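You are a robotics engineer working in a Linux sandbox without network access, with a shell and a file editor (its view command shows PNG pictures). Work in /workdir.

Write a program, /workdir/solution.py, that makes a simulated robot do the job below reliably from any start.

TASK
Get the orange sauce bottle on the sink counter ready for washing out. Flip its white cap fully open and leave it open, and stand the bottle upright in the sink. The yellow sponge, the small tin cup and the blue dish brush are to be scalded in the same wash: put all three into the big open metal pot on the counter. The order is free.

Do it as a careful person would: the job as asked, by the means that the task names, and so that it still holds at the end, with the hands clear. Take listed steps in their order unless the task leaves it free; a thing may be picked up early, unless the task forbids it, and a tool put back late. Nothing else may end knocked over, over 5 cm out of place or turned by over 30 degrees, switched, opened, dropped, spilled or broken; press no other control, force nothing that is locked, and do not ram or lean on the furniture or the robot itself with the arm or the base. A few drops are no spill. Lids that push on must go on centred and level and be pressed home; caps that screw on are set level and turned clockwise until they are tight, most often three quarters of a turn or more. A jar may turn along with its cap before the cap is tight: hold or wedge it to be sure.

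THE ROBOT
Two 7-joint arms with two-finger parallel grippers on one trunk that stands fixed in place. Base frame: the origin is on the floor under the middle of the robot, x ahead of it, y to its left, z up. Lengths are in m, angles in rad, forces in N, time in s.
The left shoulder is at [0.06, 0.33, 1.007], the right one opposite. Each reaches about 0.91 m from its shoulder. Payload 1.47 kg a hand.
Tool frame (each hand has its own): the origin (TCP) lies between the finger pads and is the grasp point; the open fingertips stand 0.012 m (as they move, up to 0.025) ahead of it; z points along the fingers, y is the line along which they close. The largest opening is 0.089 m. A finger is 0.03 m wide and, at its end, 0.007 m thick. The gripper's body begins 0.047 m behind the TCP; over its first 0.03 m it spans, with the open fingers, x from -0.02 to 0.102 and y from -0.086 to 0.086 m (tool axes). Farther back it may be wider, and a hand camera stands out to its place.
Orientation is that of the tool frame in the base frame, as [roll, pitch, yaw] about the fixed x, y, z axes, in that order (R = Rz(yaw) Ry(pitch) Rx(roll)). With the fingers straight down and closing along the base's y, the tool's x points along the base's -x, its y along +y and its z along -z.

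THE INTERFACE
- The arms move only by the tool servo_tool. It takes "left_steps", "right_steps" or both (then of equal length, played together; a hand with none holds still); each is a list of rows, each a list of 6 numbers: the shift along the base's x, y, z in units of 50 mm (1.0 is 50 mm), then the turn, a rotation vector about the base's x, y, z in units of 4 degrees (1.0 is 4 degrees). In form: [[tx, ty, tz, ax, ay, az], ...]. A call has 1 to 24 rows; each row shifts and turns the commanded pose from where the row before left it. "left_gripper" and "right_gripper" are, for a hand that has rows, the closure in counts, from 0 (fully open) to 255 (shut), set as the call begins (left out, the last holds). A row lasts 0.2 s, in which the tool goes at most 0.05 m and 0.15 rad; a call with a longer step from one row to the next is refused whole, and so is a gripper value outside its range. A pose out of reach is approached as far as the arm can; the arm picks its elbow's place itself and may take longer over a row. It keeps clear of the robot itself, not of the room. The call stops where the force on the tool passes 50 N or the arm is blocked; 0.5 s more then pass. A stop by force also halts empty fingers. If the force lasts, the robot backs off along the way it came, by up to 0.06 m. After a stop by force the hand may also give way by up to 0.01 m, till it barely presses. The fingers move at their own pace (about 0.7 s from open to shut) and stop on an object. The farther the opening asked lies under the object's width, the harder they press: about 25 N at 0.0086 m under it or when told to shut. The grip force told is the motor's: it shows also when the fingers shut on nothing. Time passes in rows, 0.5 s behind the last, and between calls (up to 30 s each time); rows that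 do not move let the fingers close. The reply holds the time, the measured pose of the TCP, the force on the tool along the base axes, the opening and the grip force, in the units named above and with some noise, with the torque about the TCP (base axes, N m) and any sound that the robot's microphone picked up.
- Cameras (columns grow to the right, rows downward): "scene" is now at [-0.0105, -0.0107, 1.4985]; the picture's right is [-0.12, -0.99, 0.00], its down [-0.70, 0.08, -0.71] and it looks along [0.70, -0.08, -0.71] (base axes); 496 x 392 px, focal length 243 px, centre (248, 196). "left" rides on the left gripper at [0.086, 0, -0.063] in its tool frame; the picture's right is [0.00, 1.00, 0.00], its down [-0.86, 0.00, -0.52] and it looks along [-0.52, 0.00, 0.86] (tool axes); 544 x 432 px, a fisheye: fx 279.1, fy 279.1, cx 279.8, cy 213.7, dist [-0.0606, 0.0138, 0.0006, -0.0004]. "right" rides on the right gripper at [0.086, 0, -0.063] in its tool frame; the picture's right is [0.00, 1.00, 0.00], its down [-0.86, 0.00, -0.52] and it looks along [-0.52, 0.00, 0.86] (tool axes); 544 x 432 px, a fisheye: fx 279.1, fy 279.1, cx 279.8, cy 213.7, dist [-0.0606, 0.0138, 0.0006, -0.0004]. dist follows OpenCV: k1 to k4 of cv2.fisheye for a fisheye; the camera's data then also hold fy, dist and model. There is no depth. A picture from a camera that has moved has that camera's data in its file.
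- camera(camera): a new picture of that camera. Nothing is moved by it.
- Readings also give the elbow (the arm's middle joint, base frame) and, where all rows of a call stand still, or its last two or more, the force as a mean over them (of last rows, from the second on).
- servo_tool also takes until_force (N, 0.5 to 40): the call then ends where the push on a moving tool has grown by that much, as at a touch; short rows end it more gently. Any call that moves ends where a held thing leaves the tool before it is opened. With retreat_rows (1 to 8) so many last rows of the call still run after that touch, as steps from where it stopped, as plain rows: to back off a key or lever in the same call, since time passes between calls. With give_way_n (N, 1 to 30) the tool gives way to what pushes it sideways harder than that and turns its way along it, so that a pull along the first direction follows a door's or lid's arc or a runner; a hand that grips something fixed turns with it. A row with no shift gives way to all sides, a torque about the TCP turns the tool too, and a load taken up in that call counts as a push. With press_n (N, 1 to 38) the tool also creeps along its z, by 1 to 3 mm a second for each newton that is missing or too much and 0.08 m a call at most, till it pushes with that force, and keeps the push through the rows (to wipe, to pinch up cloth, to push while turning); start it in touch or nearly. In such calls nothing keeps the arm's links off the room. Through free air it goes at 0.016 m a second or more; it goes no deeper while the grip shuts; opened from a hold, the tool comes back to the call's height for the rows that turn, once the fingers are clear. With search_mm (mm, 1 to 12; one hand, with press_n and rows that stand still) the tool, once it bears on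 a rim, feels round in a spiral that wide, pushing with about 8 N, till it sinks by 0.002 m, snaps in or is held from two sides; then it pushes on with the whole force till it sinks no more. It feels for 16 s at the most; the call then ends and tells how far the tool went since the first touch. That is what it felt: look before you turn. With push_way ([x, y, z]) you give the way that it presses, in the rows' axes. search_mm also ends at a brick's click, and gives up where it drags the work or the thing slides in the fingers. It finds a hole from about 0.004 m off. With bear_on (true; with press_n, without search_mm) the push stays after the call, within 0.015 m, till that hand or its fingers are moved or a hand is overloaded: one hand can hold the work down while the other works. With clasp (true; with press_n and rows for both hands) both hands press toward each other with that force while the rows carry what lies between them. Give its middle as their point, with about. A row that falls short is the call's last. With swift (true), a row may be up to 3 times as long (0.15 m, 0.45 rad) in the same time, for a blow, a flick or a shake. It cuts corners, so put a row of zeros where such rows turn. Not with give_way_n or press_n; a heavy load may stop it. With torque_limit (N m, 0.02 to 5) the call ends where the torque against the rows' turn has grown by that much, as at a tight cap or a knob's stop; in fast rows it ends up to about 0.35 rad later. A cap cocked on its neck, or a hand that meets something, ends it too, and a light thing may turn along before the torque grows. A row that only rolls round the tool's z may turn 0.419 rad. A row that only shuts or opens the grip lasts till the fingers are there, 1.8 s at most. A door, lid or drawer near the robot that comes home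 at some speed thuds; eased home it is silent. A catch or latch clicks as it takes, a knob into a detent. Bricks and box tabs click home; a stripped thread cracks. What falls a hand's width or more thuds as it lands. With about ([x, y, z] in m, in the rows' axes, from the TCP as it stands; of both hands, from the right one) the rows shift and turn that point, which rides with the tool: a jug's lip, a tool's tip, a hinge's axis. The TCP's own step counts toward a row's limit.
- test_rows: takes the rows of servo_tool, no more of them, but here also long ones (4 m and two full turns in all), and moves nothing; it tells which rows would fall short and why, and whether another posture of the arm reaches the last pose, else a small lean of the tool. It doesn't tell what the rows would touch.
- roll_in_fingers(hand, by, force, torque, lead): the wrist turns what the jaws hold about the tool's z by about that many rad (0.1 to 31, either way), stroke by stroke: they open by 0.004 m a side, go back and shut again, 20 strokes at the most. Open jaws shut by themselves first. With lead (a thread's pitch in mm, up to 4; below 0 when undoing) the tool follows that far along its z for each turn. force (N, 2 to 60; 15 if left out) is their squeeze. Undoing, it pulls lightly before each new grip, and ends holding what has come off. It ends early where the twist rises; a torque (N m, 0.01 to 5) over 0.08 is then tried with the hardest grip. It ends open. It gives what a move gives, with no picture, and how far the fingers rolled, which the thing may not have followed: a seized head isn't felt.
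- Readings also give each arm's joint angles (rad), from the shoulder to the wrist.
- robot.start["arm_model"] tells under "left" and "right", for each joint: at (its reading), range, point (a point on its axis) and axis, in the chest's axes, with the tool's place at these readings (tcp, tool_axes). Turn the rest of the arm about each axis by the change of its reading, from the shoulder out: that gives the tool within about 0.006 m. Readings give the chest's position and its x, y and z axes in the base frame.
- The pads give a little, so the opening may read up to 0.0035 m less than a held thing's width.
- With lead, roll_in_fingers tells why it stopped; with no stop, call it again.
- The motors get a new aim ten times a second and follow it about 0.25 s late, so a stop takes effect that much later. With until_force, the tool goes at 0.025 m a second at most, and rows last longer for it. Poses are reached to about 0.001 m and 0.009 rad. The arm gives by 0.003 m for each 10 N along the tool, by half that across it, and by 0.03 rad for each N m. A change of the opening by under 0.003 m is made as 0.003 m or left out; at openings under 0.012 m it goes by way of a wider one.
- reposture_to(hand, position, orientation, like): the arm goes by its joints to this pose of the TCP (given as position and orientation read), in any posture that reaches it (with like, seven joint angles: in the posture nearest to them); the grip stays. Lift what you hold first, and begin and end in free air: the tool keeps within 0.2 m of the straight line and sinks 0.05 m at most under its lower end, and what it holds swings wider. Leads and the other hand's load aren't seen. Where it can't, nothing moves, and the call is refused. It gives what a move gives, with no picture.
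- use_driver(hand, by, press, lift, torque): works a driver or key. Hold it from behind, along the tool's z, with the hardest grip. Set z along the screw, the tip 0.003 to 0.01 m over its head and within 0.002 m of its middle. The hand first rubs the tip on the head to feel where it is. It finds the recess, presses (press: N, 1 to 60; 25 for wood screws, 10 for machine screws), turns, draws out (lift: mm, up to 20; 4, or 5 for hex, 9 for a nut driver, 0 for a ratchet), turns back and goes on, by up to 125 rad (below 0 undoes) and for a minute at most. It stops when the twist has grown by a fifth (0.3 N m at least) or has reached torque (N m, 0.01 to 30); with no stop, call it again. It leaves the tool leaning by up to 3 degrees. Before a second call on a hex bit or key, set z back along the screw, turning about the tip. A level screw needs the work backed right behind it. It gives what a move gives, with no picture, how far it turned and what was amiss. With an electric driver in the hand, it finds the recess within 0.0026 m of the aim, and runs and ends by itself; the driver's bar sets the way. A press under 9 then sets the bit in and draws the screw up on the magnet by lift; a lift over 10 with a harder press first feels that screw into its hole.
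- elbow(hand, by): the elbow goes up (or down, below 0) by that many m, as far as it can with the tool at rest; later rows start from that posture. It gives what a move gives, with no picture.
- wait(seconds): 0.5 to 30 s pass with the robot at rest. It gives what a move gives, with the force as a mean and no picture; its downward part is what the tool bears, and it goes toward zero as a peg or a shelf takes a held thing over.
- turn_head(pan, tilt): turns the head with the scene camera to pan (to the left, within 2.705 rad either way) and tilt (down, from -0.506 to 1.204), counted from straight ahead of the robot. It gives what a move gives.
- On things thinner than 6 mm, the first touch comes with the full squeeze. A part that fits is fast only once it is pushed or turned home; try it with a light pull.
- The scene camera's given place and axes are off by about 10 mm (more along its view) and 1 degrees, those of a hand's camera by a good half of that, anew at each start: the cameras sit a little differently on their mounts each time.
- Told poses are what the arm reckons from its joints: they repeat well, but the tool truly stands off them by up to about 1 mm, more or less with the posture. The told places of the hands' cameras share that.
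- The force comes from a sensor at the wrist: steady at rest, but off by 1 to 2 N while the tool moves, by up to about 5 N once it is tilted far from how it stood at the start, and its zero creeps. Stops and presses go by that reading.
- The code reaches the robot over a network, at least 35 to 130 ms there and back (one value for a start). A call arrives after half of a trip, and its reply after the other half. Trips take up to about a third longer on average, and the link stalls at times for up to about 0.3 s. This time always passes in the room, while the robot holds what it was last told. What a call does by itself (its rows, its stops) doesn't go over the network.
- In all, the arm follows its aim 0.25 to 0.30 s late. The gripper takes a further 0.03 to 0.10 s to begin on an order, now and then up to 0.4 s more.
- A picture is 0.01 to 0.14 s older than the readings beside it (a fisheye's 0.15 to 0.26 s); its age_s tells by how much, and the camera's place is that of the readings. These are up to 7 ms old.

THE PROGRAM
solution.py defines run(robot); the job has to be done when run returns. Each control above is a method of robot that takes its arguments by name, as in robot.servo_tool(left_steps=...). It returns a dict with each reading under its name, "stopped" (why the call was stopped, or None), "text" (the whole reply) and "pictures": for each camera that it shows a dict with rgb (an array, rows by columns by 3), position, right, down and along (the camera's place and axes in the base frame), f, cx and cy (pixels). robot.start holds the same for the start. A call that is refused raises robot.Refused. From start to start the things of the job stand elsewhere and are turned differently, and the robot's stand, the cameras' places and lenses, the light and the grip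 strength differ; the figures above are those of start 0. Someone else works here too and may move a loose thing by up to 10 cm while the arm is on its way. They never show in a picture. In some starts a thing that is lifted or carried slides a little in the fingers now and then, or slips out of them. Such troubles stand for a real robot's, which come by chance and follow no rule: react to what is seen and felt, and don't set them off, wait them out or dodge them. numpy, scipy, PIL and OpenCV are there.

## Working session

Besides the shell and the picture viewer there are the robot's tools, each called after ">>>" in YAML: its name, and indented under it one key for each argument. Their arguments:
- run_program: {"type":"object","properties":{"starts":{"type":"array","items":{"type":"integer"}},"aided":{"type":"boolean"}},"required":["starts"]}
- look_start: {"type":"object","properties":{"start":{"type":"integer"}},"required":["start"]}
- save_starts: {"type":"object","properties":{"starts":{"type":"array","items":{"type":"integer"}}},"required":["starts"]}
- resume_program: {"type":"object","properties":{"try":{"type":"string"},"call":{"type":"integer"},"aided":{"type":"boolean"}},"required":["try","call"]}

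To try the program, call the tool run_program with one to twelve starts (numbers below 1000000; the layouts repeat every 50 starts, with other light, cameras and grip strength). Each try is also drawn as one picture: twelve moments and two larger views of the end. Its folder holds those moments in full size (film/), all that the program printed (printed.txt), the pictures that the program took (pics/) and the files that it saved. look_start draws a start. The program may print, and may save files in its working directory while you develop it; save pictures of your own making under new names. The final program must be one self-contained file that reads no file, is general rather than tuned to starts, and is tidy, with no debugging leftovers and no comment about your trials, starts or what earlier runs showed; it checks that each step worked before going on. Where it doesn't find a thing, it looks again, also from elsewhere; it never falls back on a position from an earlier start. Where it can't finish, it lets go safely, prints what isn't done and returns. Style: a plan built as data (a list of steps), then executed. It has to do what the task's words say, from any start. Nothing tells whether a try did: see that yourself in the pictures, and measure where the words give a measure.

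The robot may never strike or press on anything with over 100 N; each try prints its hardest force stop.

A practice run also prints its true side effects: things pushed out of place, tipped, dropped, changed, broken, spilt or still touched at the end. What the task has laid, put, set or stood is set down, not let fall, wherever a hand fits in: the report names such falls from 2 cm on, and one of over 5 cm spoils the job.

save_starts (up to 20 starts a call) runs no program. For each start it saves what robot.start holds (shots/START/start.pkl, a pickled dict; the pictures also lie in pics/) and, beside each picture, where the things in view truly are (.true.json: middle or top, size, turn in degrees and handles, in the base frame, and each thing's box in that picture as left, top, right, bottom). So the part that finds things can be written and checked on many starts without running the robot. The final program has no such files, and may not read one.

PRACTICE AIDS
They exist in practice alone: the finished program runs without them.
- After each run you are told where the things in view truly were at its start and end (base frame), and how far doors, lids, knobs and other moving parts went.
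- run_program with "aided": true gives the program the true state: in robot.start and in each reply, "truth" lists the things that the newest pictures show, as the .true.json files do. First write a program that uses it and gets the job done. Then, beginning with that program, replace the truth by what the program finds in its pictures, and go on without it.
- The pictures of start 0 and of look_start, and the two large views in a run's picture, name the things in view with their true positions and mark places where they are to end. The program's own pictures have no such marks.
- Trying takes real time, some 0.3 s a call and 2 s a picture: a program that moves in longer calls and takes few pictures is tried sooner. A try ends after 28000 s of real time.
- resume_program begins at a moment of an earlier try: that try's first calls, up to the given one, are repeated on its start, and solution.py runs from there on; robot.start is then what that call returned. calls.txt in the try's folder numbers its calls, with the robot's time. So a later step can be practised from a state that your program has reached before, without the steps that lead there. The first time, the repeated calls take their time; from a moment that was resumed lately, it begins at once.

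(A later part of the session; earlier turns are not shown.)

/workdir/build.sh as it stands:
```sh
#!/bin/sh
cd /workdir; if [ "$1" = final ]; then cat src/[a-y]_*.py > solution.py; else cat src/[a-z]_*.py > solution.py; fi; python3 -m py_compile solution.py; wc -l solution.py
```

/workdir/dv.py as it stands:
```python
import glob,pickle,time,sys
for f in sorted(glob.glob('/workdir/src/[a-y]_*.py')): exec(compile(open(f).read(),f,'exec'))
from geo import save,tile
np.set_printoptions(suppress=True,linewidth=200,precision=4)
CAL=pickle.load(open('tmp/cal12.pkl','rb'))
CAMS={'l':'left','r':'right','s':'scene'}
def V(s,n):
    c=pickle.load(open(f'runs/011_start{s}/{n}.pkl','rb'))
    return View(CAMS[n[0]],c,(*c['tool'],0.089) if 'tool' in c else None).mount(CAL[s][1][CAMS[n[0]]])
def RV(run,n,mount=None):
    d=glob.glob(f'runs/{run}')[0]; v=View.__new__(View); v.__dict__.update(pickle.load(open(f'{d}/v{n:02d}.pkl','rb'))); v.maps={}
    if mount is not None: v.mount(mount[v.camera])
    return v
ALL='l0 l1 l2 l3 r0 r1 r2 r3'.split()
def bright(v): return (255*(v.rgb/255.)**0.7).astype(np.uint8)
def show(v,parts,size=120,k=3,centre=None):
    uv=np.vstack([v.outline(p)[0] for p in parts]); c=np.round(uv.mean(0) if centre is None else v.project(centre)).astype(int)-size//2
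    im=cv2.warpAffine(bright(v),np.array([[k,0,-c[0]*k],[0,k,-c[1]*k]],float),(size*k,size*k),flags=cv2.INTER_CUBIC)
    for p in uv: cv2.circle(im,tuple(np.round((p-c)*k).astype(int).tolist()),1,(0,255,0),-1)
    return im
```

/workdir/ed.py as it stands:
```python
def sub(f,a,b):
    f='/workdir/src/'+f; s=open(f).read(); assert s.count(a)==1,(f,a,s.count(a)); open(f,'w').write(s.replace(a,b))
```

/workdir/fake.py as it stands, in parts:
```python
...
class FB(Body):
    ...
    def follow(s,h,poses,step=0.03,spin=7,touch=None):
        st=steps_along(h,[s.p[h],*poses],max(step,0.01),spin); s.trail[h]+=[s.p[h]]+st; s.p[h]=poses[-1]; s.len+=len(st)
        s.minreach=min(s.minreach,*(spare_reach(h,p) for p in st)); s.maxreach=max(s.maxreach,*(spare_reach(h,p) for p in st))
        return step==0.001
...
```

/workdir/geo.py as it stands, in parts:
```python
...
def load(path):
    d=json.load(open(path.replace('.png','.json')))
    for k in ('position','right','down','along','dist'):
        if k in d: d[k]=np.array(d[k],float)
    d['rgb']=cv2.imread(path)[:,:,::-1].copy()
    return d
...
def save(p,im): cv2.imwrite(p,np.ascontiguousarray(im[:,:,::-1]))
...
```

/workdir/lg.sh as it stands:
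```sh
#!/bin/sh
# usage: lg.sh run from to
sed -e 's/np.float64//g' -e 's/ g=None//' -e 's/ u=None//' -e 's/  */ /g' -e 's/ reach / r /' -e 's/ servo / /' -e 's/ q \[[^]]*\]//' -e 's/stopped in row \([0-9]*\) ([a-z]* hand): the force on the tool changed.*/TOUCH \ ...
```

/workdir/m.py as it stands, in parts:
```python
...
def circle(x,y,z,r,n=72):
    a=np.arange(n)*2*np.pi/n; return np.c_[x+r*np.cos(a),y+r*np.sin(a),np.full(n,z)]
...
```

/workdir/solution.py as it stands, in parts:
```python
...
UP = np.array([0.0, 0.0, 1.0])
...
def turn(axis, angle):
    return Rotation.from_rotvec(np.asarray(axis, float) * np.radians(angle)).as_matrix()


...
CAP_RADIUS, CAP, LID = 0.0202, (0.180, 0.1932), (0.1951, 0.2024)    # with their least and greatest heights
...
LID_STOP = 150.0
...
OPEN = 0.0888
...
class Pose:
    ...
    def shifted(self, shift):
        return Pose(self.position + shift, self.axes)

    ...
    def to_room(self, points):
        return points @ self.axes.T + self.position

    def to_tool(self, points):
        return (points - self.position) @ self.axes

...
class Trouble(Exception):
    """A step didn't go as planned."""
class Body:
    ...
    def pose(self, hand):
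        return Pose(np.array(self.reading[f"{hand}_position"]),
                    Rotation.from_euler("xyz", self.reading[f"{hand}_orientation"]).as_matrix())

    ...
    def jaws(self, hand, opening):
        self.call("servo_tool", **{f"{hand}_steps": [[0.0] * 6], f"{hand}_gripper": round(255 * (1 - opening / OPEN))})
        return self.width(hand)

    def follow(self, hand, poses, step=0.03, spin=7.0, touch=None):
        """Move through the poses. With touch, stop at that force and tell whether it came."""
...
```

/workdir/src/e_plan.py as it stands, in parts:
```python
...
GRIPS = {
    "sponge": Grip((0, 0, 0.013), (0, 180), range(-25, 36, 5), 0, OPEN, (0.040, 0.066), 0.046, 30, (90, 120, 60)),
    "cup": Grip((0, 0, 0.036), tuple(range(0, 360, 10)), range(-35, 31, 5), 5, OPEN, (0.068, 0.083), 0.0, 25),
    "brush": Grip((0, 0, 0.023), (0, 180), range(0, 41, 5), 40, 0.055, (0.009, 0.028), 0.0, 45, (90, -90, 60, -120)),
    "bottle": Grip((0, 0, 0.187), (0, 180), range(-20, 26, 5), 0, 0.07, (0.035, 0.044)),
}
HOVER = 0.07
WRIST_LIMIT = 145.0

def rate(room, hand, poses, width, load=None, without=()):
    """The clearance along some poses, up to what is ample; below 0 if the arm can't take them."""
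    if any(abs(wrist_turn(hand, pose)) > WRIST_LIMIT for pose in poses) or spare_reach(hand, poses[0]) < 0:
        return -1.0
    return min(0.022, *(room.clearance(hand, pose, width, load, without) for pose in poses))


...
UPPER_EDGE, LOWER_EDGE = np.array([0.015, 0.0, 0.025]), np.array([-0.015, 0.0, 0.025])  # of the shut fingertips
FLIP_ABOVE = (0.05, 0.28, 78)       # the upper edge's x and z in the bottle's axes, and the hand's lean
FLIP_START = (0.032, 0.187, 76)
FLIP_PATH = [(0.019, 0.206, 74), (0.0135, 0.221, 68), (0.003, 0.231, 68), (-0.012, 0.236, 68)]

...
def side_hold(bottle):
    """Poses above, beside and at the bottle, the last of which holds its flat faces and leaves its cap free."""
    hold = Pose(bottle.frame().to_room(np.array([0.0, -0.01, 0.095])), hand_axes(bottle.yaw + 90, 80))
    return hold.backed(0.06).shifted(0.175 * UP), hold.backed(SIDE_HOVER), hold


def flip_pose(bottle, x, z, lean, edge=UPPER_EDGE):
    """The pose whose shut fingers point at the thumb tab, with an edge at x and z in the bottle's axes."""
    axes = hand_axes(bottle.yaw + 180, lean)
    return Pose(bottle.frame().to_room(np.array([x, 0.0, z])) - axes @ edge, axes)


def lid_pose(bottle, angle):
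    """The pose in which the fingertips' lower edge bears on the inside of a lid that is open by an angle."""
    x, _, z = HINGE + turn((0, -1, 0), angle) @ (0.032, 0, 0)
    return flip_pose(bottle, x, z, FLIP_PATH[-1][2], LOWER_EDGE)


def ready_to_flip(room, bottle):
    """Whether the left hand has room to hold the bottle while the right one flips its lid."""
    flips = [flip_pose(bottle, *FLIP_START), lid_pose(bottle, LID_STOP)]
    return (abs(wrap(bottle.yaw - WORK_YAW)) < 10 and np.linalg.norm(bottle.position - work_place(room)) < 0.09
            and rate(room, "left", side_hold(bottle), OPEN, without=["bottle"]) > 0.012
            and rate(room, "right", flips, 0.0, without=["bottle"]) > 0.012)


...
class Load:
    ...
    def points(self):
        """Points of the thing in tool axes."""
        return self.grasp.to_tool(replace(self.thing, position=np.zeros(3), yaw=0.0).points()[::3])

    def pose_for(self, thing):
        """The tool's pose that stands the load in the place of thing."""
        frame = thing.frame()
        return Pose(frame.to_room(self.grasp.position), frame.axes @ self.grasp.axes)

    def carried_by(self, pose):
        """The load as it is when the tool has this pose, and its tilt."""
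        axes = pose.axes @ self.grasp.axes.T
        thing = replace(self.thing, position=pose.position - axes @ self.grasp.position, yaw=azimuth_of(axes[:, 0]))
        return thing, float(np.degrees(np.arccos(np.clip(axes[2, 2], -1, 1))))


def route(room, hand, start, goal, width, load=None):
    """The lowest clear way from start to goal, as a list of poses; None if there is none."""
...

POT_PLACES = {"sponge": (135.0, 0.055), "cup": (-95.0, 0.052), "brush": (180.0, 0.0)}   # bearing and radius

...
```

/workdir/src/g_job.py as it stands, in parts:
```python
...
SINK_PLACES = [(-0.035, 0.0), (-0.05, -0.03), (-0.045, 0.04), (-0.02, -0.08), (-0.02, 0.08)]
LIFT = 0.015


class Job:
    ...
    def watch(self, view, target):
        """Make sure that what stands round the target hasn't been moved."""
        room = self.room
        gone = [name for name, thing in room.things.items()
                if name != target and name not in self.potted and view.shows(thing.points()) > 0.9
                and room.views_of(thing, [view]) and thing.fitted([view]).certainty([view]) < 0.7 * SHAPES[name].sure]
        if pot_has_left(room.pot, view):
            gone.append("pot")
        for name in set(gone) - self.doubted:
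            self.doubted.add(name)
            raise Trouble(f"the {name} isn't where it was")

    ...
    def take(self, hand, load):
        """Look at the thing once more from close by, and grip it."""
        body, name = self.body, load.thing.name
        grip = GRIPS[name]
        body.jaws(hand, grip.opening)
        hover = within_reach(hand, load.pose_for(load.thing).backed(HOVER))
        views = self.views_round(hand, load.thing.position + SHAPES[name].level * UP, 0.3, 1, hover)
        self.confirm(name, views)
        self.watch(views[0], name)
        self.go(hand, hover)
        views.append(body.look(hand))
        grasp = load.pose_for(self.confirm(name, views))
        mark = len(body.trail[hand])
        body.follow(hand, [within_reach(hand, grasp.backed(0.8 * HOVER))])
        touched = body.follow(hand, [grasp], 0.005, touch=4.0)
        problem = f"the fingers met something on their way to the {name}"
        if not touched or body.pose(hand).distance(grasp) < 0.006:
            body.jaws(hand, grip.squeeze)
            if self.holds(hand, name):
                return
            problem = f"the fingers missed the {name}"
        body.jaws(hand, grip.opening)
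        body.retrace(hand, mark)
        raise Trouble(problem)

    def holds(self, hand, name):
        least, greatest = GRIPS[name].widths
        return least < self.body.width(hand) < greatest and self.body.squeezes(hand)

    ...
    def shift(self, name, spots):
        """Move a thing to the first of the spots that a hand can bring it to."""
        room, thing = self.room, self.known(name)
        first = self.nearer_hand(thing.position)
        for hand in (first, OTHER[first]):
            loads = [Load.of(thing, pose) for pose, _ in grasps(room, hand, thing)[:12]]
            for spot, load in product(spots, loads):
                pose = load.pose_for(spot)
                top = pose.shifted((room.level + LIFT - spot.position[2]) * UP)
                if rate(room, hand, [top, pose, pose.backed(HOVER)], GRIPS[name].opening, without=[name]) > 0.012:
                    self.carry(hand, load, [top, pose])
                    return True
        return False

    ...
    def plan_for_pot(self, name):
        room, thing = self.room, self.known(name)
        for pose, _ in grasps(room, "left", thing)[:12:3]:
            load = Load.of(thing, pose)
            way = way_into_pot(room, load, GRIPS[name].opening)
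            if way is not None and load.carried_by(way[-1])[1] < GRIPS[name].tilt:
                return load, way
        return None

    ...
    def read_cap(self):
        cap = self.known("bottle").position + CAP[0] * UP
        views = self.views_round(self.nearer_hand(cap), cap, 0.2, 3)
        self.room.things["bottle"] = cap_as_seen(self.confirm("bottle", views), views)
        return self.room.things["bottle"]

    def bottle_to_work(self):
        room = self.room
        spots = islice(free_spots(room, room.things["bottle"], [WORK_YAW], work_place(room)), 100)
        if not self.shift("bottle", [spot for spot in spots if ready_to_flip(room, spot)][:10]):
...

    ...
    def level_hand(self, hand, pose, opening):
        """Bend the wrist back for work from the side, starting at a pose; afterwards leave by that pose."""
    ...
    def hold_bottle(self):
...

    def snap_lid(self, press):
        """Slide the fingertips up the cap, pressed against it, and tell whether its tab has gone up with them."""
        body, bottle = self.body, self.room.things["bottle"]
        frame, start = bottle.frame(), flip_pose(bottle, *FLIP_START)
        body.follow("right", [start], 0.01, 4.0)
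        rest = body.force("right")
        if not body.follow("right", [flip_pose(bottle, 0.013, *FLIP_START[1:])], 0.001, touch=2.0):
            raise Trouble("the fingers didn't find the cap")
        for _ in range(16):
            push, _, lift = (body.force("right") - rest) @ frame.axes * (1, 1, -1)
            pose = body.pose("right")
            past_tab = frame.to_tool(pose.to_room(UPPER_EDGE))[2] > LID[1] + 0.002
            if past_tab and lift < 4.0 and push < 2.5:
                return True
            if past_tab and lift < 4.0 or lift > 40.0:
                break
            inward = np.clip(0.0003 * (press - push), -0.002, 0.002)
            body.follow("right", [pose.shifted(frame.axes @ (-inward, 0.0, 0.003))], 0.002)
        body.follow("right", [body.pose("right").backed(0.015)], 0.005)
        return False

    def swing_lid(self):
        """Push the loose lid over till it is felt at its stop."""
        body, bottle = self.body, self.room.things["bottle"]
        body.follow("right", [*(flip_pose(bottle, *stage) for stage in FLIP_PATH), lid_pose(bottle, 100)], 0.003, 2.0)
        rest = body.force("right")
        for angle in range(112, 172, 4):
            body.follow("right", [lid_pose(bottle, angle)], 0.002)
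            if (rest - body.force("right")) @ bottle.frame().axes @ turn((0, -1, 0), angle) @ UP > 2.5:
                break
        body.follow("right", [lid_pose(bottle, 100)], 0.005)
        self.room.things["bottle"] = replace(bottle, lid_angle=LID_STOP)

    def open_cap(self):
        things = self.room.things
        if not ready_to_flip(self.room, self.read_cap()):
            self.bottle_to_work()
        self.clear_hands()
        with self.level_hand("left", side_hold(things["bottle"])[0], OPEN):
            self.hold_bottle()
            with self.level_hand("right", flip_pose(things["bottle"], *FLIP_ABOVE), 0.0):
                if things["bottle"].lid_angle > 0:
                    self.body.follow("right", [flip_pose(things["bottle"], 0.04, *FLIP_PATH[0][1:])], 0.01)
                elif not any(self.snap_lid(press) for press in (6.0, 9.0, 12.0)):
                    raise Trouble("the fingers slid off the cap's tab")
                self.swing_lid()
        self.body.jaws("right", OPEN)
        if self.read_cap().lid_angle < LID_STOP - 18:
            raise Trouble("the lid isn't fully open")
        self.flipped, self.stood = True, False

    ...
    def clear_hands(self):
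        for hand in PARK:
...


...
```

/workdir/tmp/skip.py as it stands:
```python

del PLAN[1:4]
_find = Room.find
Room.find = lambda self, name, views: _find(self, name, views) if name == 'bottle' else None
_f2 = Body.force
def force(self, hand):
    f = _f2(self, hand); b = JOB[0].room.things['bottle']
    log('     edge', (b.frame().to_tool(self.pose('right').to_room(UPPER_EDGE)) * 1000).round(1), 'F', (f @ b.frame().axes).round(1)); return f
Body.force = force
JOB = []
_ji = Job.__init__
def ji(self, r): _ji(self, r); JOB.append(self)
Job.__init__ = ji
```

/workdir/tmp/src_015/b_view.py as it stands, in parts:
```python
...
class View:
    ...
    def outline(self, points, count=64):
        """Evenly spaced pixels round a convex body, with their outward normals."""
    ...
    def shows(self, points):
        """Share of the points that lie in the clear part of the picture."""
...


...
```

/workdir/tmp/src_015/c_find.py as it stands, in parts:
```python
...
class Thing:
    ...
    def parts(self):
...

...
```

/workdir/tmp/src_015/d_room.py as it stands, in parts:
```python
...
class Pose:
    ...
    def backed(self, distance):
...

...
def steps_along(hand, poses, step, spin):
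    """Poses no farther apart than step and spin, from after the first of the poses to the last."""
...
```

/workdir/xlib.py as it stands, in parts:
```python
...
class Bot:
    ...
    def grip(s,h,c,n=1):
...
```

```bash
cd /workdir && grep -nE "view|CONFIRM|CAP|SET|CARRY|g=255|g=0" runs/018_start4/log.txt | sed -e 's/ side.* F / F /' -e 's/ q \[.*//' | cut -c1-170 | sed -n 10,50p; ls runs/018_start4/film
```

```text
22:  view 8 right
24:  view 9 right
30:  view 10 left
32:  view 11 left
34:  view 12 left
35:CONFIRM bottle [0.4293 0.2797 0.8289] yaw -89.9 lid 0 shift [-0.3  0.5  0. ] 0.6 cert [np.float64(0.82), np.float64(0.63), np.float64(0.74)]
36:CAP bottle [0.4292 0.2797 0.8289] yaw -89.9 lid 0 tab [np.float64(13.4), np.float64(-15.8), np.float64(13.7), np.float64(-2.9), np.float64(-3.4), np.float64(2.9)]
37:CARRY left bottle [0.4292 0.2797 0.8289] yaw -89.9 lid 0 
42:  view 13 left
43:CONFIRM bottle [0.4293 0.2808 0.8289] yaw -91.8 lid 0 shift [0.1 1.1 0. ] -1.8 cert [np.float64(0.81)]
47:  view 14 left
48:CONFIRM bottle [0.4292 0.2809 0.8289] yaw -92.0 lid 0 shift [-0.2  0.1  0. ] -0.2 cert [np.float64(0.81), np.float64(0.78)]
51:  329.2 servo left n=1 g=255 u=None -> [0.4295 0.2808 1.0258] F [0.0, -0.3, 0.2] w 0.0391 gf 27.8
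60:SET bottle [0.4287 0.0155 0.8289] yaw -142.0 lid 0
64:  357.8 servo left n=1 g=0 u=None -> [0.36   0.3998 1.1499] F [-0.9, -0.2, 0.1] w 0.0889 gf 0.0
66:  view 15 left
67:CONFIRM bottle [0.4293 0.0136 0.8289] yaw -137.9 lid 0 shift [ 0.6 -1.9  0. ] 4.1 cert [np.float64(0.6)]
69:  view 16 left
70:CONFIRM bottle [0.4287 0.0134 0.8289] yaw -139.8 lid 0 shift [-0.6 -0.2  0. ] -1.9 cert [np.float64(0.59), np.float64(0.39)]
73:  371.8 servo left n=1 g=255 u=None -> [0.4225 0.0214 0.9242] F [0.3, -1.4, 1.1] w 0.0498 gf 27.9
74:  373.2 servo right n=1 g=255 u=None -> [ 0.3199 -0.3996  1.1701] F [0.4, 0.2, -0.1] w 0.0 gf 22.6
161:  452.4 servo right n=1 g=255 u=None -> [ 0.3939 -0.0157  1.032 ] F [1.0, 0.4, 0.1] w 0.0 gf 23.1
164:  458.9 servo left n=1 g=0 u=None -> [0.4232 0.0222 0.9241] F [-1.2, -0.7, 1.4] w 0.0889 gf 0.1
167:  466.9 servo left n=1 g=0 u=None -> [0.3597 0.3999 1.1499] F [-1.2, -0.2, 0.2] w 0.0889 gf 0.1
168:  468.3 servo right n=1 g=0 u=None -> [ 0.3198 -0.3995  1.1698] F [0.3, 0.2, -0.1] w 0.0889 gf 0.1
170:  view 17 left
172:  view 18 left
174:  view 19 left
177:  view 20 left
179:  view 21 left
183:  view 22 right
185:  view 23 right
187:  view 24 right
189:  view 25 right
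195:  view 26 right
197:  view 27 right
199:  view 28 right
200:CONFIRM bottle [0.4266 0.0133 0.8289] yaw 41.3 lid 0 shift [ 0.5 -1.5  0. ] 1.7 cert [np.float64(0.62), np.float64(0.53), np.float64(0.59)]
201:CAP bottle [0.4269 0.0134 0.8289] yaw -138.7 lid 0 tab [np.float64(-3.4), np.float64(6.6), np.float64(-2.8), np.float64(-6.0), np.float64(-8.8), np.float64(0.7)]
205:  545.0 servo left n=1 g=0 u=None -> [0.36   0.4001 1.1501] F [-1.4, 0.0, 0.0] w 0.0889 gf 0.0
207:  view 29 left
00_0s.png
01_46s.png
02_86s.png
03_129s.png
04_187s.png
05_265s.png
06_347s.png
07_484s.png
08_670s.png
09_872s.png
10_970s.png
11_1131s.png
```

View /workdir/runs/018_start4/film.png

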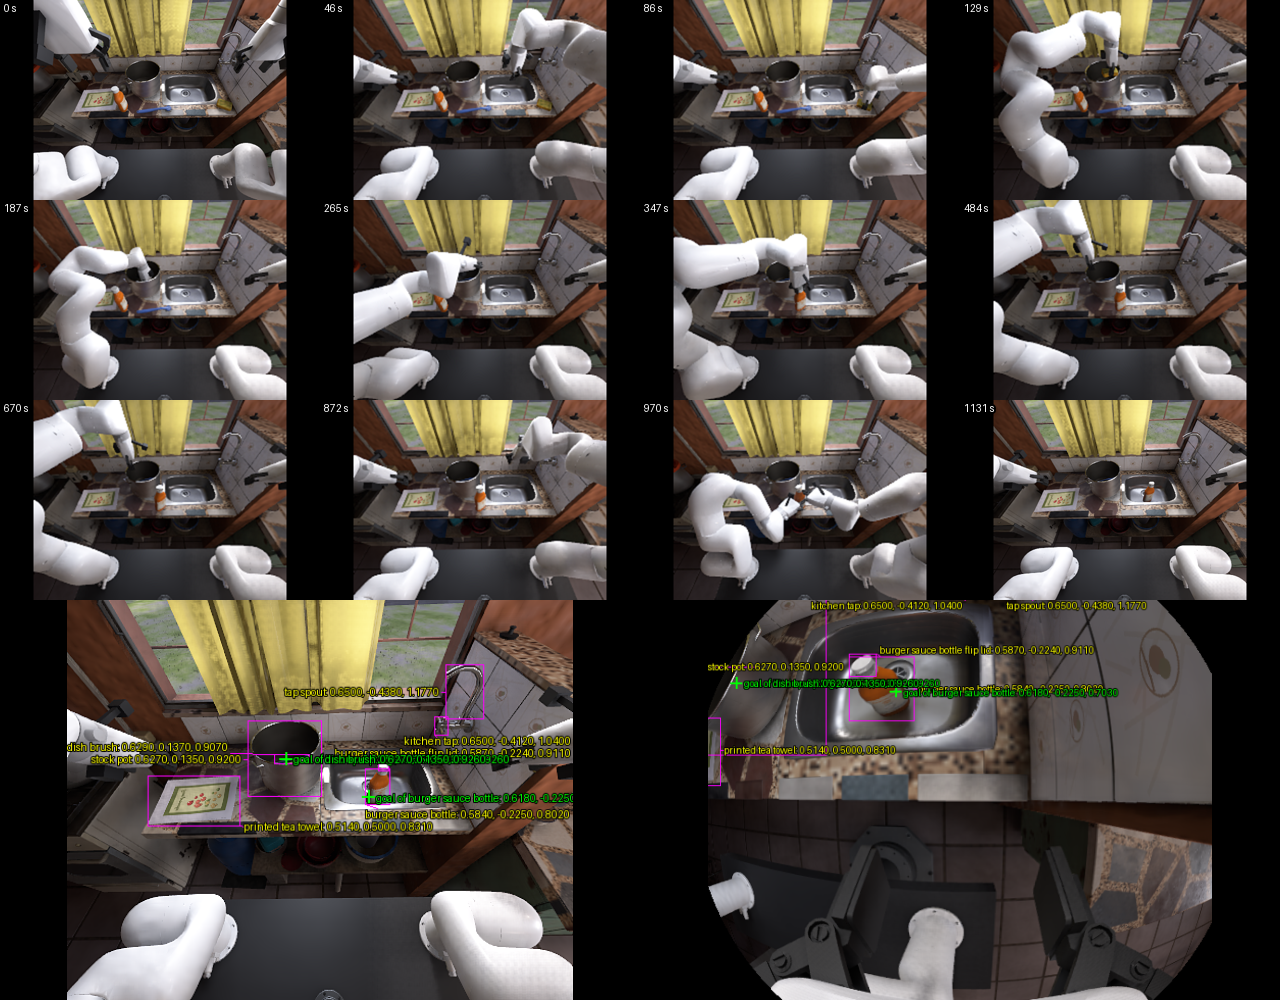

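```bash
cd /workdir && python3 - <<'E'
from ed import sub
sub('e_plan.py','[(0.019, 0.206, 74), (0.0135, 0.221, 68), (0.003, 0.231, 68), (-0.012, 0.236, 68)]','[(0.017, 0.207, 74), (0.0135, 0.219, 68), (0.003, 0.230, 68), (-0.011, 0.236, 68)]')
s=open('src/g_job.py').read()
a=s.index('    def snap_lid'); b=s.index('        self.body.jaws("right", OPEN)\n        if self.read_cap')
s=s[:a]+'''    def snap_lid(self, press):
        """Find the cap by touch, and slide the fingertips up it, pressed against it, till its tab has given way."""
        body, bottle = self.body, self.room.things["bottle"]
        frame = bottle.frame()

        def edge():
            return frame.to_tool(body.pose("right").to_room(UPPER_EDGE))

        body.follow("right", [flip_pose(bottle, *stage) for stage in (FLIP_ABOVE, FLIP_START)], 0.015, 4.0)
        rest = body.force("right")
        if not body.follow("right", [flip_pose(bottle, 0.012, *FLIP_START[1:])], 0.001, touch=2.0):
            raise Trouble("the fingers didn't find the cap")
        self.room.things["bottle"] = replace(bottle, position=frame.to_room(np.array([edge()[0] - 0.019, 0.0, 0.0])))
        for _ in range(25):
            push, _, lift = (body.force("right") - rest) @ frame.axes * (1, 1, -1)
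            if edge()[2] > LID[1] + 0.002 and lift < 5.0:
                return
            if lift > 40.0:
                break
            inward = np.clip(0.0003 * (press - push), -0.002, 0.002)
            body.follow("right", [body.pose("right").shifted(frame.axes @ (-inward, 0.0, 0.003))], 0.002)
        body.follow("right", [flip_pose(bottle, *FLIP_START)], 0.002)
        raise Trouble("the lid doesn't give way")

    def swing_lid(self):
        """Push the loose lid over, and tell whether it was felt at its stop."""
        body, bottle = self.body, self.room.things["bottle"]
        body.follow("right", [*(flip_pose(bottle, *stage) for stage in FLIP_PATH), lid_pose(bottle, 100)], 0.003, 2.0)
        rest = body.force("right")
        for angle in range(120, 172, 4):
            body.follow("right", [lid_pose(bottle, angle)], 0.002)
            felt = (rest - body.force("right")) @ bottle.frame().axes @ turn((0, -1, 0), angle) @ UP > 2.5
            if felt:
                break
        body.follow("right", [lid_pose(bottle, 100)], 0.005)
        return felt

    def flip_lid(self):
        for press in (6.0, 9.0, 12.0):
            self.snap_lid(press)
            if self.swing_lid():
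                self.room.things["bottle"].lid_angle = LID_STOP
                return
        raise Trouble("the lid wasn't felt at its stop")

    def open_cap(self):
        things = self.room.things
        if not ready_to_flip(self.room, self.read_cap()):
            self.bottle_to_work()
        self.clear_hands()
        with self.level_hand("left", side_hold(things["bottle"])[0], OPEN):
            self.hold_bottle()
            with self.level_hand("right", flip_pose(things["bottle"], *FLIP_ABOVE), 0.0):
                self.flip_lid()
'''+s[b:]
open('src/g_job.py','w').write(s)
E
./build.sh; cat tmp/skip.py >> solution.py; ./lg.sh 015_start7 1 200 | grep -nE "SURVEY|rel|TROUBLE|CONFIRM brush|WATCH" | cut -c1-200 | head -30
```

```text
1571 solution.py
1:SURVEY sink [ 0.668 -0.326 0.8299] pot [0.0065 0.3611 0. ] {'left': array([-0.4, 1.9, 0.9, -3.6, 1.3, 2.4]), 'right': array([ 1.1, -0.7, 2.5, 12.6, 3.2, -3.3])} 114
2: bottle [0.4352 0.1416 0.8299] yaw 177.3 lid 0 rel [-0.233 0.468 0. ]
3: brush [ 0.4609 -0.0535 0.8299] yaw 89.9 lid 0 rel [-0.207 0.273 0. ]
4: sponge [ 0.4805 -0.546 0.8299] yaw 58.6 lid 0 rel [-0.188 -0.22 0. ]
5: cup [0.6398 0.2172 0.8299] yaw 0.0 lid 0 rel [-0.028 0.543 0. ]
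13:WATCH [('bottle', 0.0, False, 0.0), ('brush', 0.0, False, 0.0), ('cup', 0.0, False, 0.0)]
39:WATCH [('bottle', 0.0, False, 0.0), ('brush', 0.94, True, (0.68)), ('cup', 0.0, False, 0.0)]
68:WATCH [('bottle', 1.0, True, (0.77)), ('brush', 0.63, True, (0.57))]
95:CONFIRM brush [ 0.4606 -0.0534 0.8299] yaw 90.0 lid 0 shift [-0.3 0.1 0. ] 0.1 cert [(0.72)]
96:WATCH [('bottle', 0.68, True, (0.86))]
100:CONFIRM brush [ 0.4606 -0.0534 0.8299] yaw 90.0 lid 0 shift [0. 0. 0.] 0.0 cert [(0.72), (0.0)]
101:TROUBLE the brush isn't where it was
128:SURVEY sink [ 0.668 -0.326 0.8299] pot [0.0058 0.3579 0. ] {'left': array([-0.4, 1.9, 0.9, -3.6, 1.3, 2.4]), 'right': array([ 1.1, -0.7, 2.5, 12.6, 3.2, -3.3])} 179
129: cup [ 0.648 -0.0133 0.8339] yaw -57.6 lid 0 rel [-0.02 0.313 0.004]
130: sponge [0.656 0.0841 0.8339] yaw 107.1 lid 0 rel [-0.012 0.41 0.004]
131: bottle [0.4353 0.1417 0.8299] yaw 176.5 lid 0 rel [-0.233 0.468 0. ]
132: brush [0.5053 0.0245 0.8299] yaw 89.5 lid 0 rel [-0.163 0.351 0. ]
133:TROUBLE neither hand can move the brush
157:SURVEY sink [ 0.668 -0.326 0.8299] pot [0.0064 0.3608 0. ] {'left': array([-0.4, 1.9, 0.9, -3.6, 1.3, 2.4]), 'right': array([ 1.1, -0.7, 2.5, 12.6, 3.2, -3.3])} 146
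158: cup [ 0.6486 -0.0104 0.8339] yaw -57.6 lid 0 rel [-0.019 0.316 0.004]
159: sponge [0.6566 0.0869 0.8339] yaw 107.1 lid 0 rel [-0.011 0.413 0.004]
160: bottle [0.4353 0.1417 0.8299] yaw 176.4 lid 0 rel [-0.233 0.468 0. ]
161: brush [0.5051 0.0245 0.8299] yaw 89.5 lid 0 rel [-0.163 0.351 0. ]
162:TROUBLE neither hand can move the brush
186:SURVEY sink [ 0.668 -0.326 0.8299] pot [0.0066 0.3611 0. ] {'left': array([-0.4, 1.9, 0.9, -3.6, 1.3, 2.4]), 'right': array([ 1.1, -0.7, 2.5, 12.6, 3.2, -3.3])} 148
187: cup [ 0.6487 -0.0101 0.8339] yaw -57.6 lid 0 rel [-0.019 0.316 0.004]
188: sponge [0.6567 0.0873 0.8339] yaw 107.1 lid 0 rel [-0.011 0.413 0.004]
189: bottle [0.4353 0.1417 0.8299] yaw 176.9 lid 0 rel [-0.233 0.468 0. ]
190: brush [0.5051 0.0247 0.8299] yaw 89.4 lid 0 rel [-0.163 0.351 0. ]
191:TROUBLE neither hand can move the brush
```

>>> resume_program:
  try: "015_start4"
  call: 118

```text
start 4: the program ran to its end; ended at 515 s after 163 calls; force stops 0; side effects: none; picture: runs/019_start4/film.png
truly, at the start (base frame, m): 
truly, at the end (base frame, m): burger sauce bottle flip lid middle [0.622, -0.213, 0.907], turned to 150.0 degrees (shut 0.0, open 150.0); burger sauce bottle middle [0.584, -0.224, 0.802], turned -74.0 degrees; stock pot middle [0.627, 0.135, 0.92], turned -50.0 degrees; dish brush middle [0.629, 0.137, 0.907], turned -119.0 degrees; tap spout middle [0.65, -0.438, 1.177], turned to 0.0 degrees (shut -45.0, open 45.0); kitchen tap middle [0.65, -0.412, 1.04], turned to -0.0 degrees (shut 0.0, open 180.0); printed tea towel middle [0.514, 0.5, 0.831], its own corners [[0.414, 0.342, 0.831], [0.422, 0.343, 0.833], [0.397, 0.64, 0.833], [0.397, 0.639, 0.831]], 52% lying open
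truly, parts that move: burger sauce bottle flip lid turns from 0 (shut) to 150 (open) degrees: -0 at the start, -0 to 150 on the way, 150 at the end; tap spout turns from -45 (shut) to 45 (open) degrees: 0 at the start, 0 to 0 on the way, 0 at the end; kitchen tap turns from 0 (shut) to 180 (open) degrees: -0 at the start, -0 to -0 on the way, -0 at the end
survey 292 [ 0.62 -0.23] bo [-0.189  0.505] -93
cap -91 0.0
cap -138 138.0
cap -163 156.0
real 398 views 24
```

```bash
cd /workdir && python3 - <<'E'
from ed import sub
s=open('fake.py').read()
s=s.replace("        st=steps_along(h,[s.p[h],*poses]","        if not poses: return False\n        st=steps_along(h,[s.p[h],*poses]")
open('fake.py','w').write(s)
sub('g_job.py','''                if rate(room, hand, [top, pose, pose.backed(HOVER)], GRIPS[name].opening, without=[name]) > 0.012:
''','''                if (rate(room, hand, [top, pose, pose.backed(HOVER)], GRIPS[name].opening, without=[name]) > 0.012
                        and can_carry(room, hand, load, top)):
''')
sub('g_job.py','''            if way is not None and load.carried_by(way[-1])[1] < GRIPS[name].tilt:
''','''            if way and load.carried_by(way[-1])[1] < GRIPS[name].tilt and can_carry(room, "left", load, way[0]):
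''')
sub('g_job.py','LIFT = 0.015\n','')
sub('e_plan.py','HOVER = 0.07\n','HOVER, LIFT = 0.07, 0.015\n')
sub('e_plan.py','''POT_PLACES =''','''def can_carry(room, hand, load, goal):
    lifted = load.pose_for(load.thing).shifted(LIFT * UP)
    return route(room, hand, lifted, goal, np.mean(GRIPS[load.thing.name].widths), load) is not None


POT_PLACES =''')
E
(timeout 3000 python3 mover.py 0 16 none brush cup sponge bottle > tmp/mv1.txt 2>&1 &) ; 
./lg.sh 015_start9 1 60 | cut -c1-190 | sed -n 6,45p
```

```text
CARRY right sponge [ 0.479 -0.4424 0.8307] yaw 60.0 lid 0 
 grasp [ 0.4799 -0.4409 0.8603] side 60 turn 71 lean [-9. 5.] r 0.253 
 end [ 0.457 -0.1412 0.8603] side 90 turn 61 lean [-10. 0.] r 0.241 tilt 0
 72.5 right n=1 g=0 -> [ 0.3202 -0.3999 1.17 ] side 0 turn 24 lean [ -0. -31.] r 0.291 F [0.5, -0.3, 0.2] w 0.0888 gf 0.1
 76.4 right n=16 -> [ 0.487 -0.4181 1.0623] side 75 turn 86 lean [-0. 0.] r 0.170 F [0.1, -0.3, 0.4] w 0.0888 gf 0.0
 view 10 right
CONFIRM sponge [ 0.481 -0.4426 0.8307] yaw 61.2 lid 0 shift [ 2. -0.2 0. ] 1.1 cert [(0.53)]
WATCH [('bottle', 0.0, False, 0.0), ('brush', 0.0, False, 0.0), ('cup', 0.0, False, 0.0)]
POTLEFT False
 79.3 right n=5 -> [ 0.4869 -0.4307 0.9294] side 60 turn 69 lean [-9. 5.] r 0.227 F [0.2, -0.2, -0.2] w 0.0888 gf 0.0
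 view 11 right
CONFIRM sponge [ 0.4813 -0.4427 0.8307] yaw 61.1 lid 0 shift [ 0.3 -0.1 0. ] -0.0 cert [(0.53), (0.45)]
 81.3 right n=1 -> [ 0.4867 -0.4327 0.9155] side 61 turn 70 lean [-9. 5.] r 0.230 F [0.3, -0.2, 0.0] w 0.0888 gf 0.1
 84.4 right n=12 u=4.0 -> [ 0.4812 -0.441 0.8602] side 61 turn 72 lean [-9. 5.] r 0.254 F [0.4, -0.2, 0.4] w 0.0888 gf 0.0
 86.0 right n=1 g=123 -> [ 0.4822 -0.4407 0.8619] side 61 turn 72 lean [-9. 5.] r 0.253 F [-0.5, 0.3, 3.2] w 0.0477 gf 7.1
 87.5 right n=4 -> [ 0.4818 -0.4413 0.8751] side 61 turn 72 lean [-9. 5.] r 0.249 F [0.3, -0.3, 0.0] w 0.0473 gf 5.7
 91.3 right n=16 -> [ 0.4579 -0.1398 0.8752] side 90 turn 60 lean [-10. 0.] r 0.236 F [0.2, -0.1, 0.4] w 0.0473 gf 5.6
 view 12 right
POTLEFT False
 93.5 right n=2 u=4.0 -> [ 0.4572 -0.1423 0.8715] side 90 turn 61 lean [-10. 0.] r 0.239 F [0.2, 0.0, 0.3] w 0.0473 gf 5.4
 95.5 right n=12 u=3.0 -> [ 0.4575 -0.1407 0.8633] side 90 turn 61 lean [-10. 0.] r 0.240 F [-0.3, -0.4, 1.7] w 0.0477 gf 6.3 TOUCH 7
 96.8 right n=1 g=0 -> [ 0.4573 -0.1408 0.8634] side 90 turn 61 lean [-10. 0.] r 0.240 F [0.2, -0.3, 0.1] w 0.0888 gf 0.0
 98.4 right n=5 -> [ 0.4569 -0.1288 0.9324] side 90 turn 59 lean [-10. 0.] r 0.211 F [0.3, 0.0, 0.1] w 0.0888 gf 0.1
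SET sponge [ 0.4574 -0.1425 0.8307] yaw 89.9 lid 0
CARRY left sponge [ 0.4574 -0.1425 0.8307] yaw 89.9 lid 0 
 grasp [ 0.4574 -0.1425 0.858 ] side -90 turn -40 lean [ 0. -0.] r 0.090 
 end [0.6519 0.1794 0.8693] side -64 turn -48 lean [8. 5.] r 0.064 tilt 9
 101.2 left n=1 g=0 -> [0.3595 0.3996 1.1502] side 0 turn -19 lean [ 0. -31.] r 0.300 F [0.1, -0.8, 0.4] w 0.0888 gf 0.1
 105.4 right n=18 -> [ 0.3201 -0.4006 1.1697] side 0 turn 24 lean [ -0. -31.] r 0.291 F [0.5, 0.0, 0.3] w 0.0888 gf 0.0
 106.3 repos right n=0 -> [ 0.32 -0.3999 1.1702] side -0 turn 24 lean [ -0. -31.] r 0.291 F [0.4, -0.3, 0.2] w 0.0888 gf 0.0
 110.4 left n=17 -> [ 0.4476 -0.0872 1.0552] side -80 turn -37 lean [-22. -4.] r 0.146 F [-0.3, 0.0, -0.4] w 0.0888 gf 0.0
 view 13 left
CONFIRM sponge [ 0.4608 -0.1438 0.8307] yaw 90.2 lid 0 shift [ 3.4 -1.3 0. ] 0.3 cert [(0.49)]
WATCH [('bottle', 0.0, False, 0.0), ('brush', 0.93, True, (0.51)), ('cup', 0.0, False, 0.0)]
POTLEFT False
 113.5 left n=5 -> [ 0.457 -0.1424 0.9274] side -90 turn -40 lean [ 0. -0.] r 0.074 F [-0.2, -0.2, 0.1] w 0.0888 gf 0.0
 view 14 left
CONFIRM sponge [ 0.4608 -0.1386 0.8307] yaw 89.4 lid 0 shift [-0. 5.2 0. ] -0.8 cert [(0.48), (0.48)]
 115.5 left n=1 -> [ 0.4616 -0.1388 0.9142] side -91 turn -41 lean [0. 0.] r 0.076 F [0.1, -0.1, 0.5] w 0.0888 gf 0.1
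 118.5 left n=12 u=4.0 -> [ 0.4605 -0.1385 0.8574] side -91 turn -41 lean [ 0. -0.] r 0.091 F [0.3, -0.1, 0.2] w 0.0888 gf 0.1
```

```bash
cd /workdir && ./lg.sh 015_start10 1 400 | grep -B12 -A12 "TROUBLE" | cut -c1-190; ./lg.sh 015_start8 1 400 | grep -B4 "TROUBLE the brush" | cut -c1-190
```

```text
CONFIRM bottle [0.5287 0.0057 0.8312] yaw -151.6 lid 153 shift [0. 0.4 0. ] 0.4 cert [(0.93)]
WATCH []
POTLEFT False
 380.8 right n=4 -> [0.5224 0.0028 1.0992] side 28 turn -8 lean [ 2. -5.] r 0.063 F [-0.4, 0.4, 0.4] w 0.07 gf 0.0
 view 36 right
CONFIRM bottle [0.5288 0.0057 0.8312] yaw -152.4 lid 153 shift [0.1 0. 0. ] -0.8 cert [(0.93), (0.55)]
 383.1 right n=1 -> [0.5229 0.0032 1.0853] side 28 turn -8 lean [ 2. -4.] r 0.069 F [0.2, -0.3, 0.0] w 0.07 gf 0.1
 386.1 right n=12 u=4.0 -> [0.5288 0.0058 1.0283] side 27 turn -8 lean [ 3. -4.] r 0.094 F [-0.2, -0.8, -0.1] w 0.07 gf 0.2
 387.3 right n=1 g=255 -> [0.5283 0.0054 1.0282] side 27 turn -8 lean [ 3. -4.] r 0.095 F [-0.7, -1.0, 0.6] w 0.0392 gf 20.4
 388.6 right n=3 -> [0.528 0.0061 1.0433] side 27 turn -9 lean [ 3. -5.] r 0.088 F [-0.3, -0.2, -5.7] w 0.0392 gf 20.9
 394.1 right n=24 u=3.0 -> [ 0.5837 -0.0975 1.0427] side 18 turn -6 lean [ 2. -5.] r 0.091 F [-0.2, -0.7, -5.4] w 0.0392 gf 20.8
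 396.5 right n=24 u=3.0 -> [ 0.6005 -0.1294 1.0439] side 16 turn -5 lean [ 2. -5.] r 0.086 F [-0.4, -0.8, -5.8] w 0.0392 gf 20.9 TOUCH 9
TROUBLE the bottle has touched something
 399.4 right n=11 -> [0.5286 0.0058 1.0438] side 27 turn -9 lean [ 3. -4.] r 0.087 F [0.0, -0.5, -5.6] w 0.0392 gf 20.6
 401.7 right n=11 u=3.0 -> [0.5286 0.0058 1.0329] side 27 turn -9 lean [ 3. -4.] r 0.093 F [-0.5, -0.3, -4.8] w 0.0392 gf 21.2 TOUCH 9
 402.9 right n=1 g=54 -> [0.5286 0.0059 1.0329] side 27 turn -9 lean [ 3. -4.] r 0.092 F [-0.5, -0.7, 0.3] w 0.07 gf 0.0
 404.6 right n=5 -> [0.5225 0.0027 1.1026] side 27 turn -9 lean [ 3. -4.] r 0.061 F [-0.2, -0.7, 0.1] w 0.07 gf 0.1
 405.4 left n=1 g=0 -> [0.3601 0.4001 1.15 ] side -0 turn -20 lean [ -0. -31.] r 0.300 F [0.5, -0.2, 0.4] w 0.0888 gf 0.0
 406.4 right n=1 g=0 -> [0.5226 0.0026 1.1024] side 27 turn -9 lean [ 3. -4.] r 0.061 F [-0.2, -0.5, 0.0] w 0.0888 gf 0.0
 410.3 right n=16 -> [ 0.3194 -0.4008 1.1694] side 0 turn 25 lean [ 0. -31.] r 0.292 F [-0.4, -0.6, 0.3] w 0.0888 gf 0.1
 411.4 repos right n=0 -> [ 0.3196 -0.4005 1.1705] side 0 turn 24 lean [ 0. -31.] r 0.290 F [-0.7, -0.4, 0.4] w 0.0888 gf 0.0
 412.2 left n=1 -> [0.3601 0.4002 1.15 ] side -0 turn -20 lean [ -0. -31.] r 0.300 F [0.5, -0.2, 0.5] w 0.0888 gf 0.1
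 view 37 left
 415.8 left n=9 -> [0.6006 0.4196 1.1208] side 0 turn -12 lean [ -0. -31.] r 0.181 F [0.4, -0.3, 0.2] w 0.0888 gf 0.1
 view 38 left
 view 17 left
CONFIRM cup [0.6414 0.3179 0.8298] yaw 0.0 lid 0 shift [ 0.7 -0.5 0. ] 0.0 cert [(0.72)]
WATCH [('bottle', 0.2, False, 0.56), ('brush', 1.0, True, (0.19))]
POTLEFT False
TROUBLE the brush isn't where it was
```

```bash
cd /workdir && ./lg.sh 015_start9 46 50 | cut -c1-190; python3 - <<'E'
from dv import *
v=RV('015_start8',17); b=Thing('brush',np.array([0.668-0.206,-0.225+0.273,0.83]),90)
im=bright(v)
for p in b.parts():
    for q in v.outline(p,24)[0]: cv2.circle(im,tuple(np.round(q).astype(int).tolist()),1,(0,255,0),-1)
save('tmp/a.png',im)
E
cat tmp/mv1.txt
```

```text
 120.2 left n=1 g=123 -> [ 0.4604 -0.1392 0.86 ] side -91 turn -41 lean [-0. -0.] r 0.092 F [0.9, -0.8, 1.3] w 0.0525 gf 1.1
 121.4 left n=1 g=0 -> [ 0.4599 -0.139 0.8571] side -91 turn -41 lean [-0. -0.] r 0.092 F [-0.1, -0.1, 0.1] w 0.0884 gf 0.0
 123.2 left n=6 -> [ 0.4571 -0.1425 0.9288] side -90 turn -40 lean [ 0. -0.] r 0.073 F [0.2, -0.2, 0.1] w 0.0884 gf 0.1
TROUBLE the fingers missed the sponge
 124.0 left n=1 g=0 -> [ 0.4571 -0.1425 0.9285] side -90 turn -40 lean [ 0. -0.] r 0.073 F [0.2, -0.2, 0.2] w 0.0884 gf 0.0
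```

View /workdir/tmp/a.png

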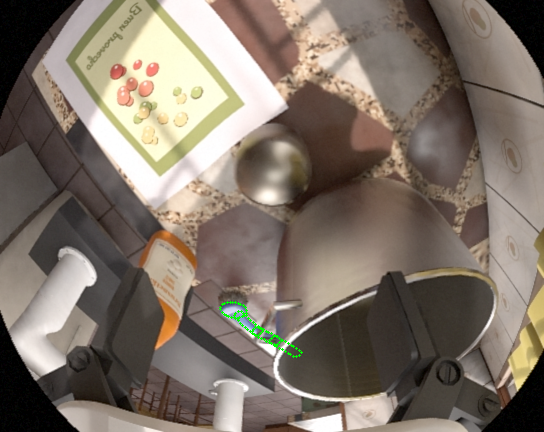

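```bash
cd /workdir && python3 - <<'E'
from ed import sub
sub('g_job.py','''                if name != target and name not in self.potted and view.shows(thing.points()) > 0.9
''','''                if name != target and name not in self.potted and view.shows(thing.points()) > 0.9
                and np.linalg.norm(thing.position - room.things[target].position) < 0.25
''')
sub('g_job.py','''            body.jaws(hand, grip.squeeze)
            if self.holds(hand, name):
                return
''','''            for squeeze in (grip.squeeze, 0.85 * grip.squeeze):
                body.jaws(hand, squeeze)
                if self.holds(hand, name):
                    return
''')
sub('e_plan.py','(0.040, 0.066), 0.046','(0.034, 0.066), 0.046')
E
./build.sh; sleep 240; cat tmp/mv1.txt
```

```text
1591 solution.py
(4, 'none') [0.05 0.1 ] [0.008 0.362] spR spL brL cuL boL boR 21  ['neither hand can move the cup']
(5, 'none') [ 0.05 -0.05] [0.008 0.362] brR brL spR spL boL cuL cuL boR 71  ['neither hand can move the sponge', 'neither hand can move the cup']
(5, 'brush') [ 0.05 -0.05] [-0.24   0.302] brL spR spL boL cuL cuL boR 72  ['neither hand can move the sponge', 'neither hand can move the cup']
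(14, 'brush') [0.05 0.05] [-0.155  0.208] spR spL cuL brR brR brL boL boR 29  ['no way into the pot for the brush']
(4, 'cup') [0.05 0.1 ] [0.061 0.59 ] spR spL brL cuL boL boR 21  ['neither hand can move the cup']
```

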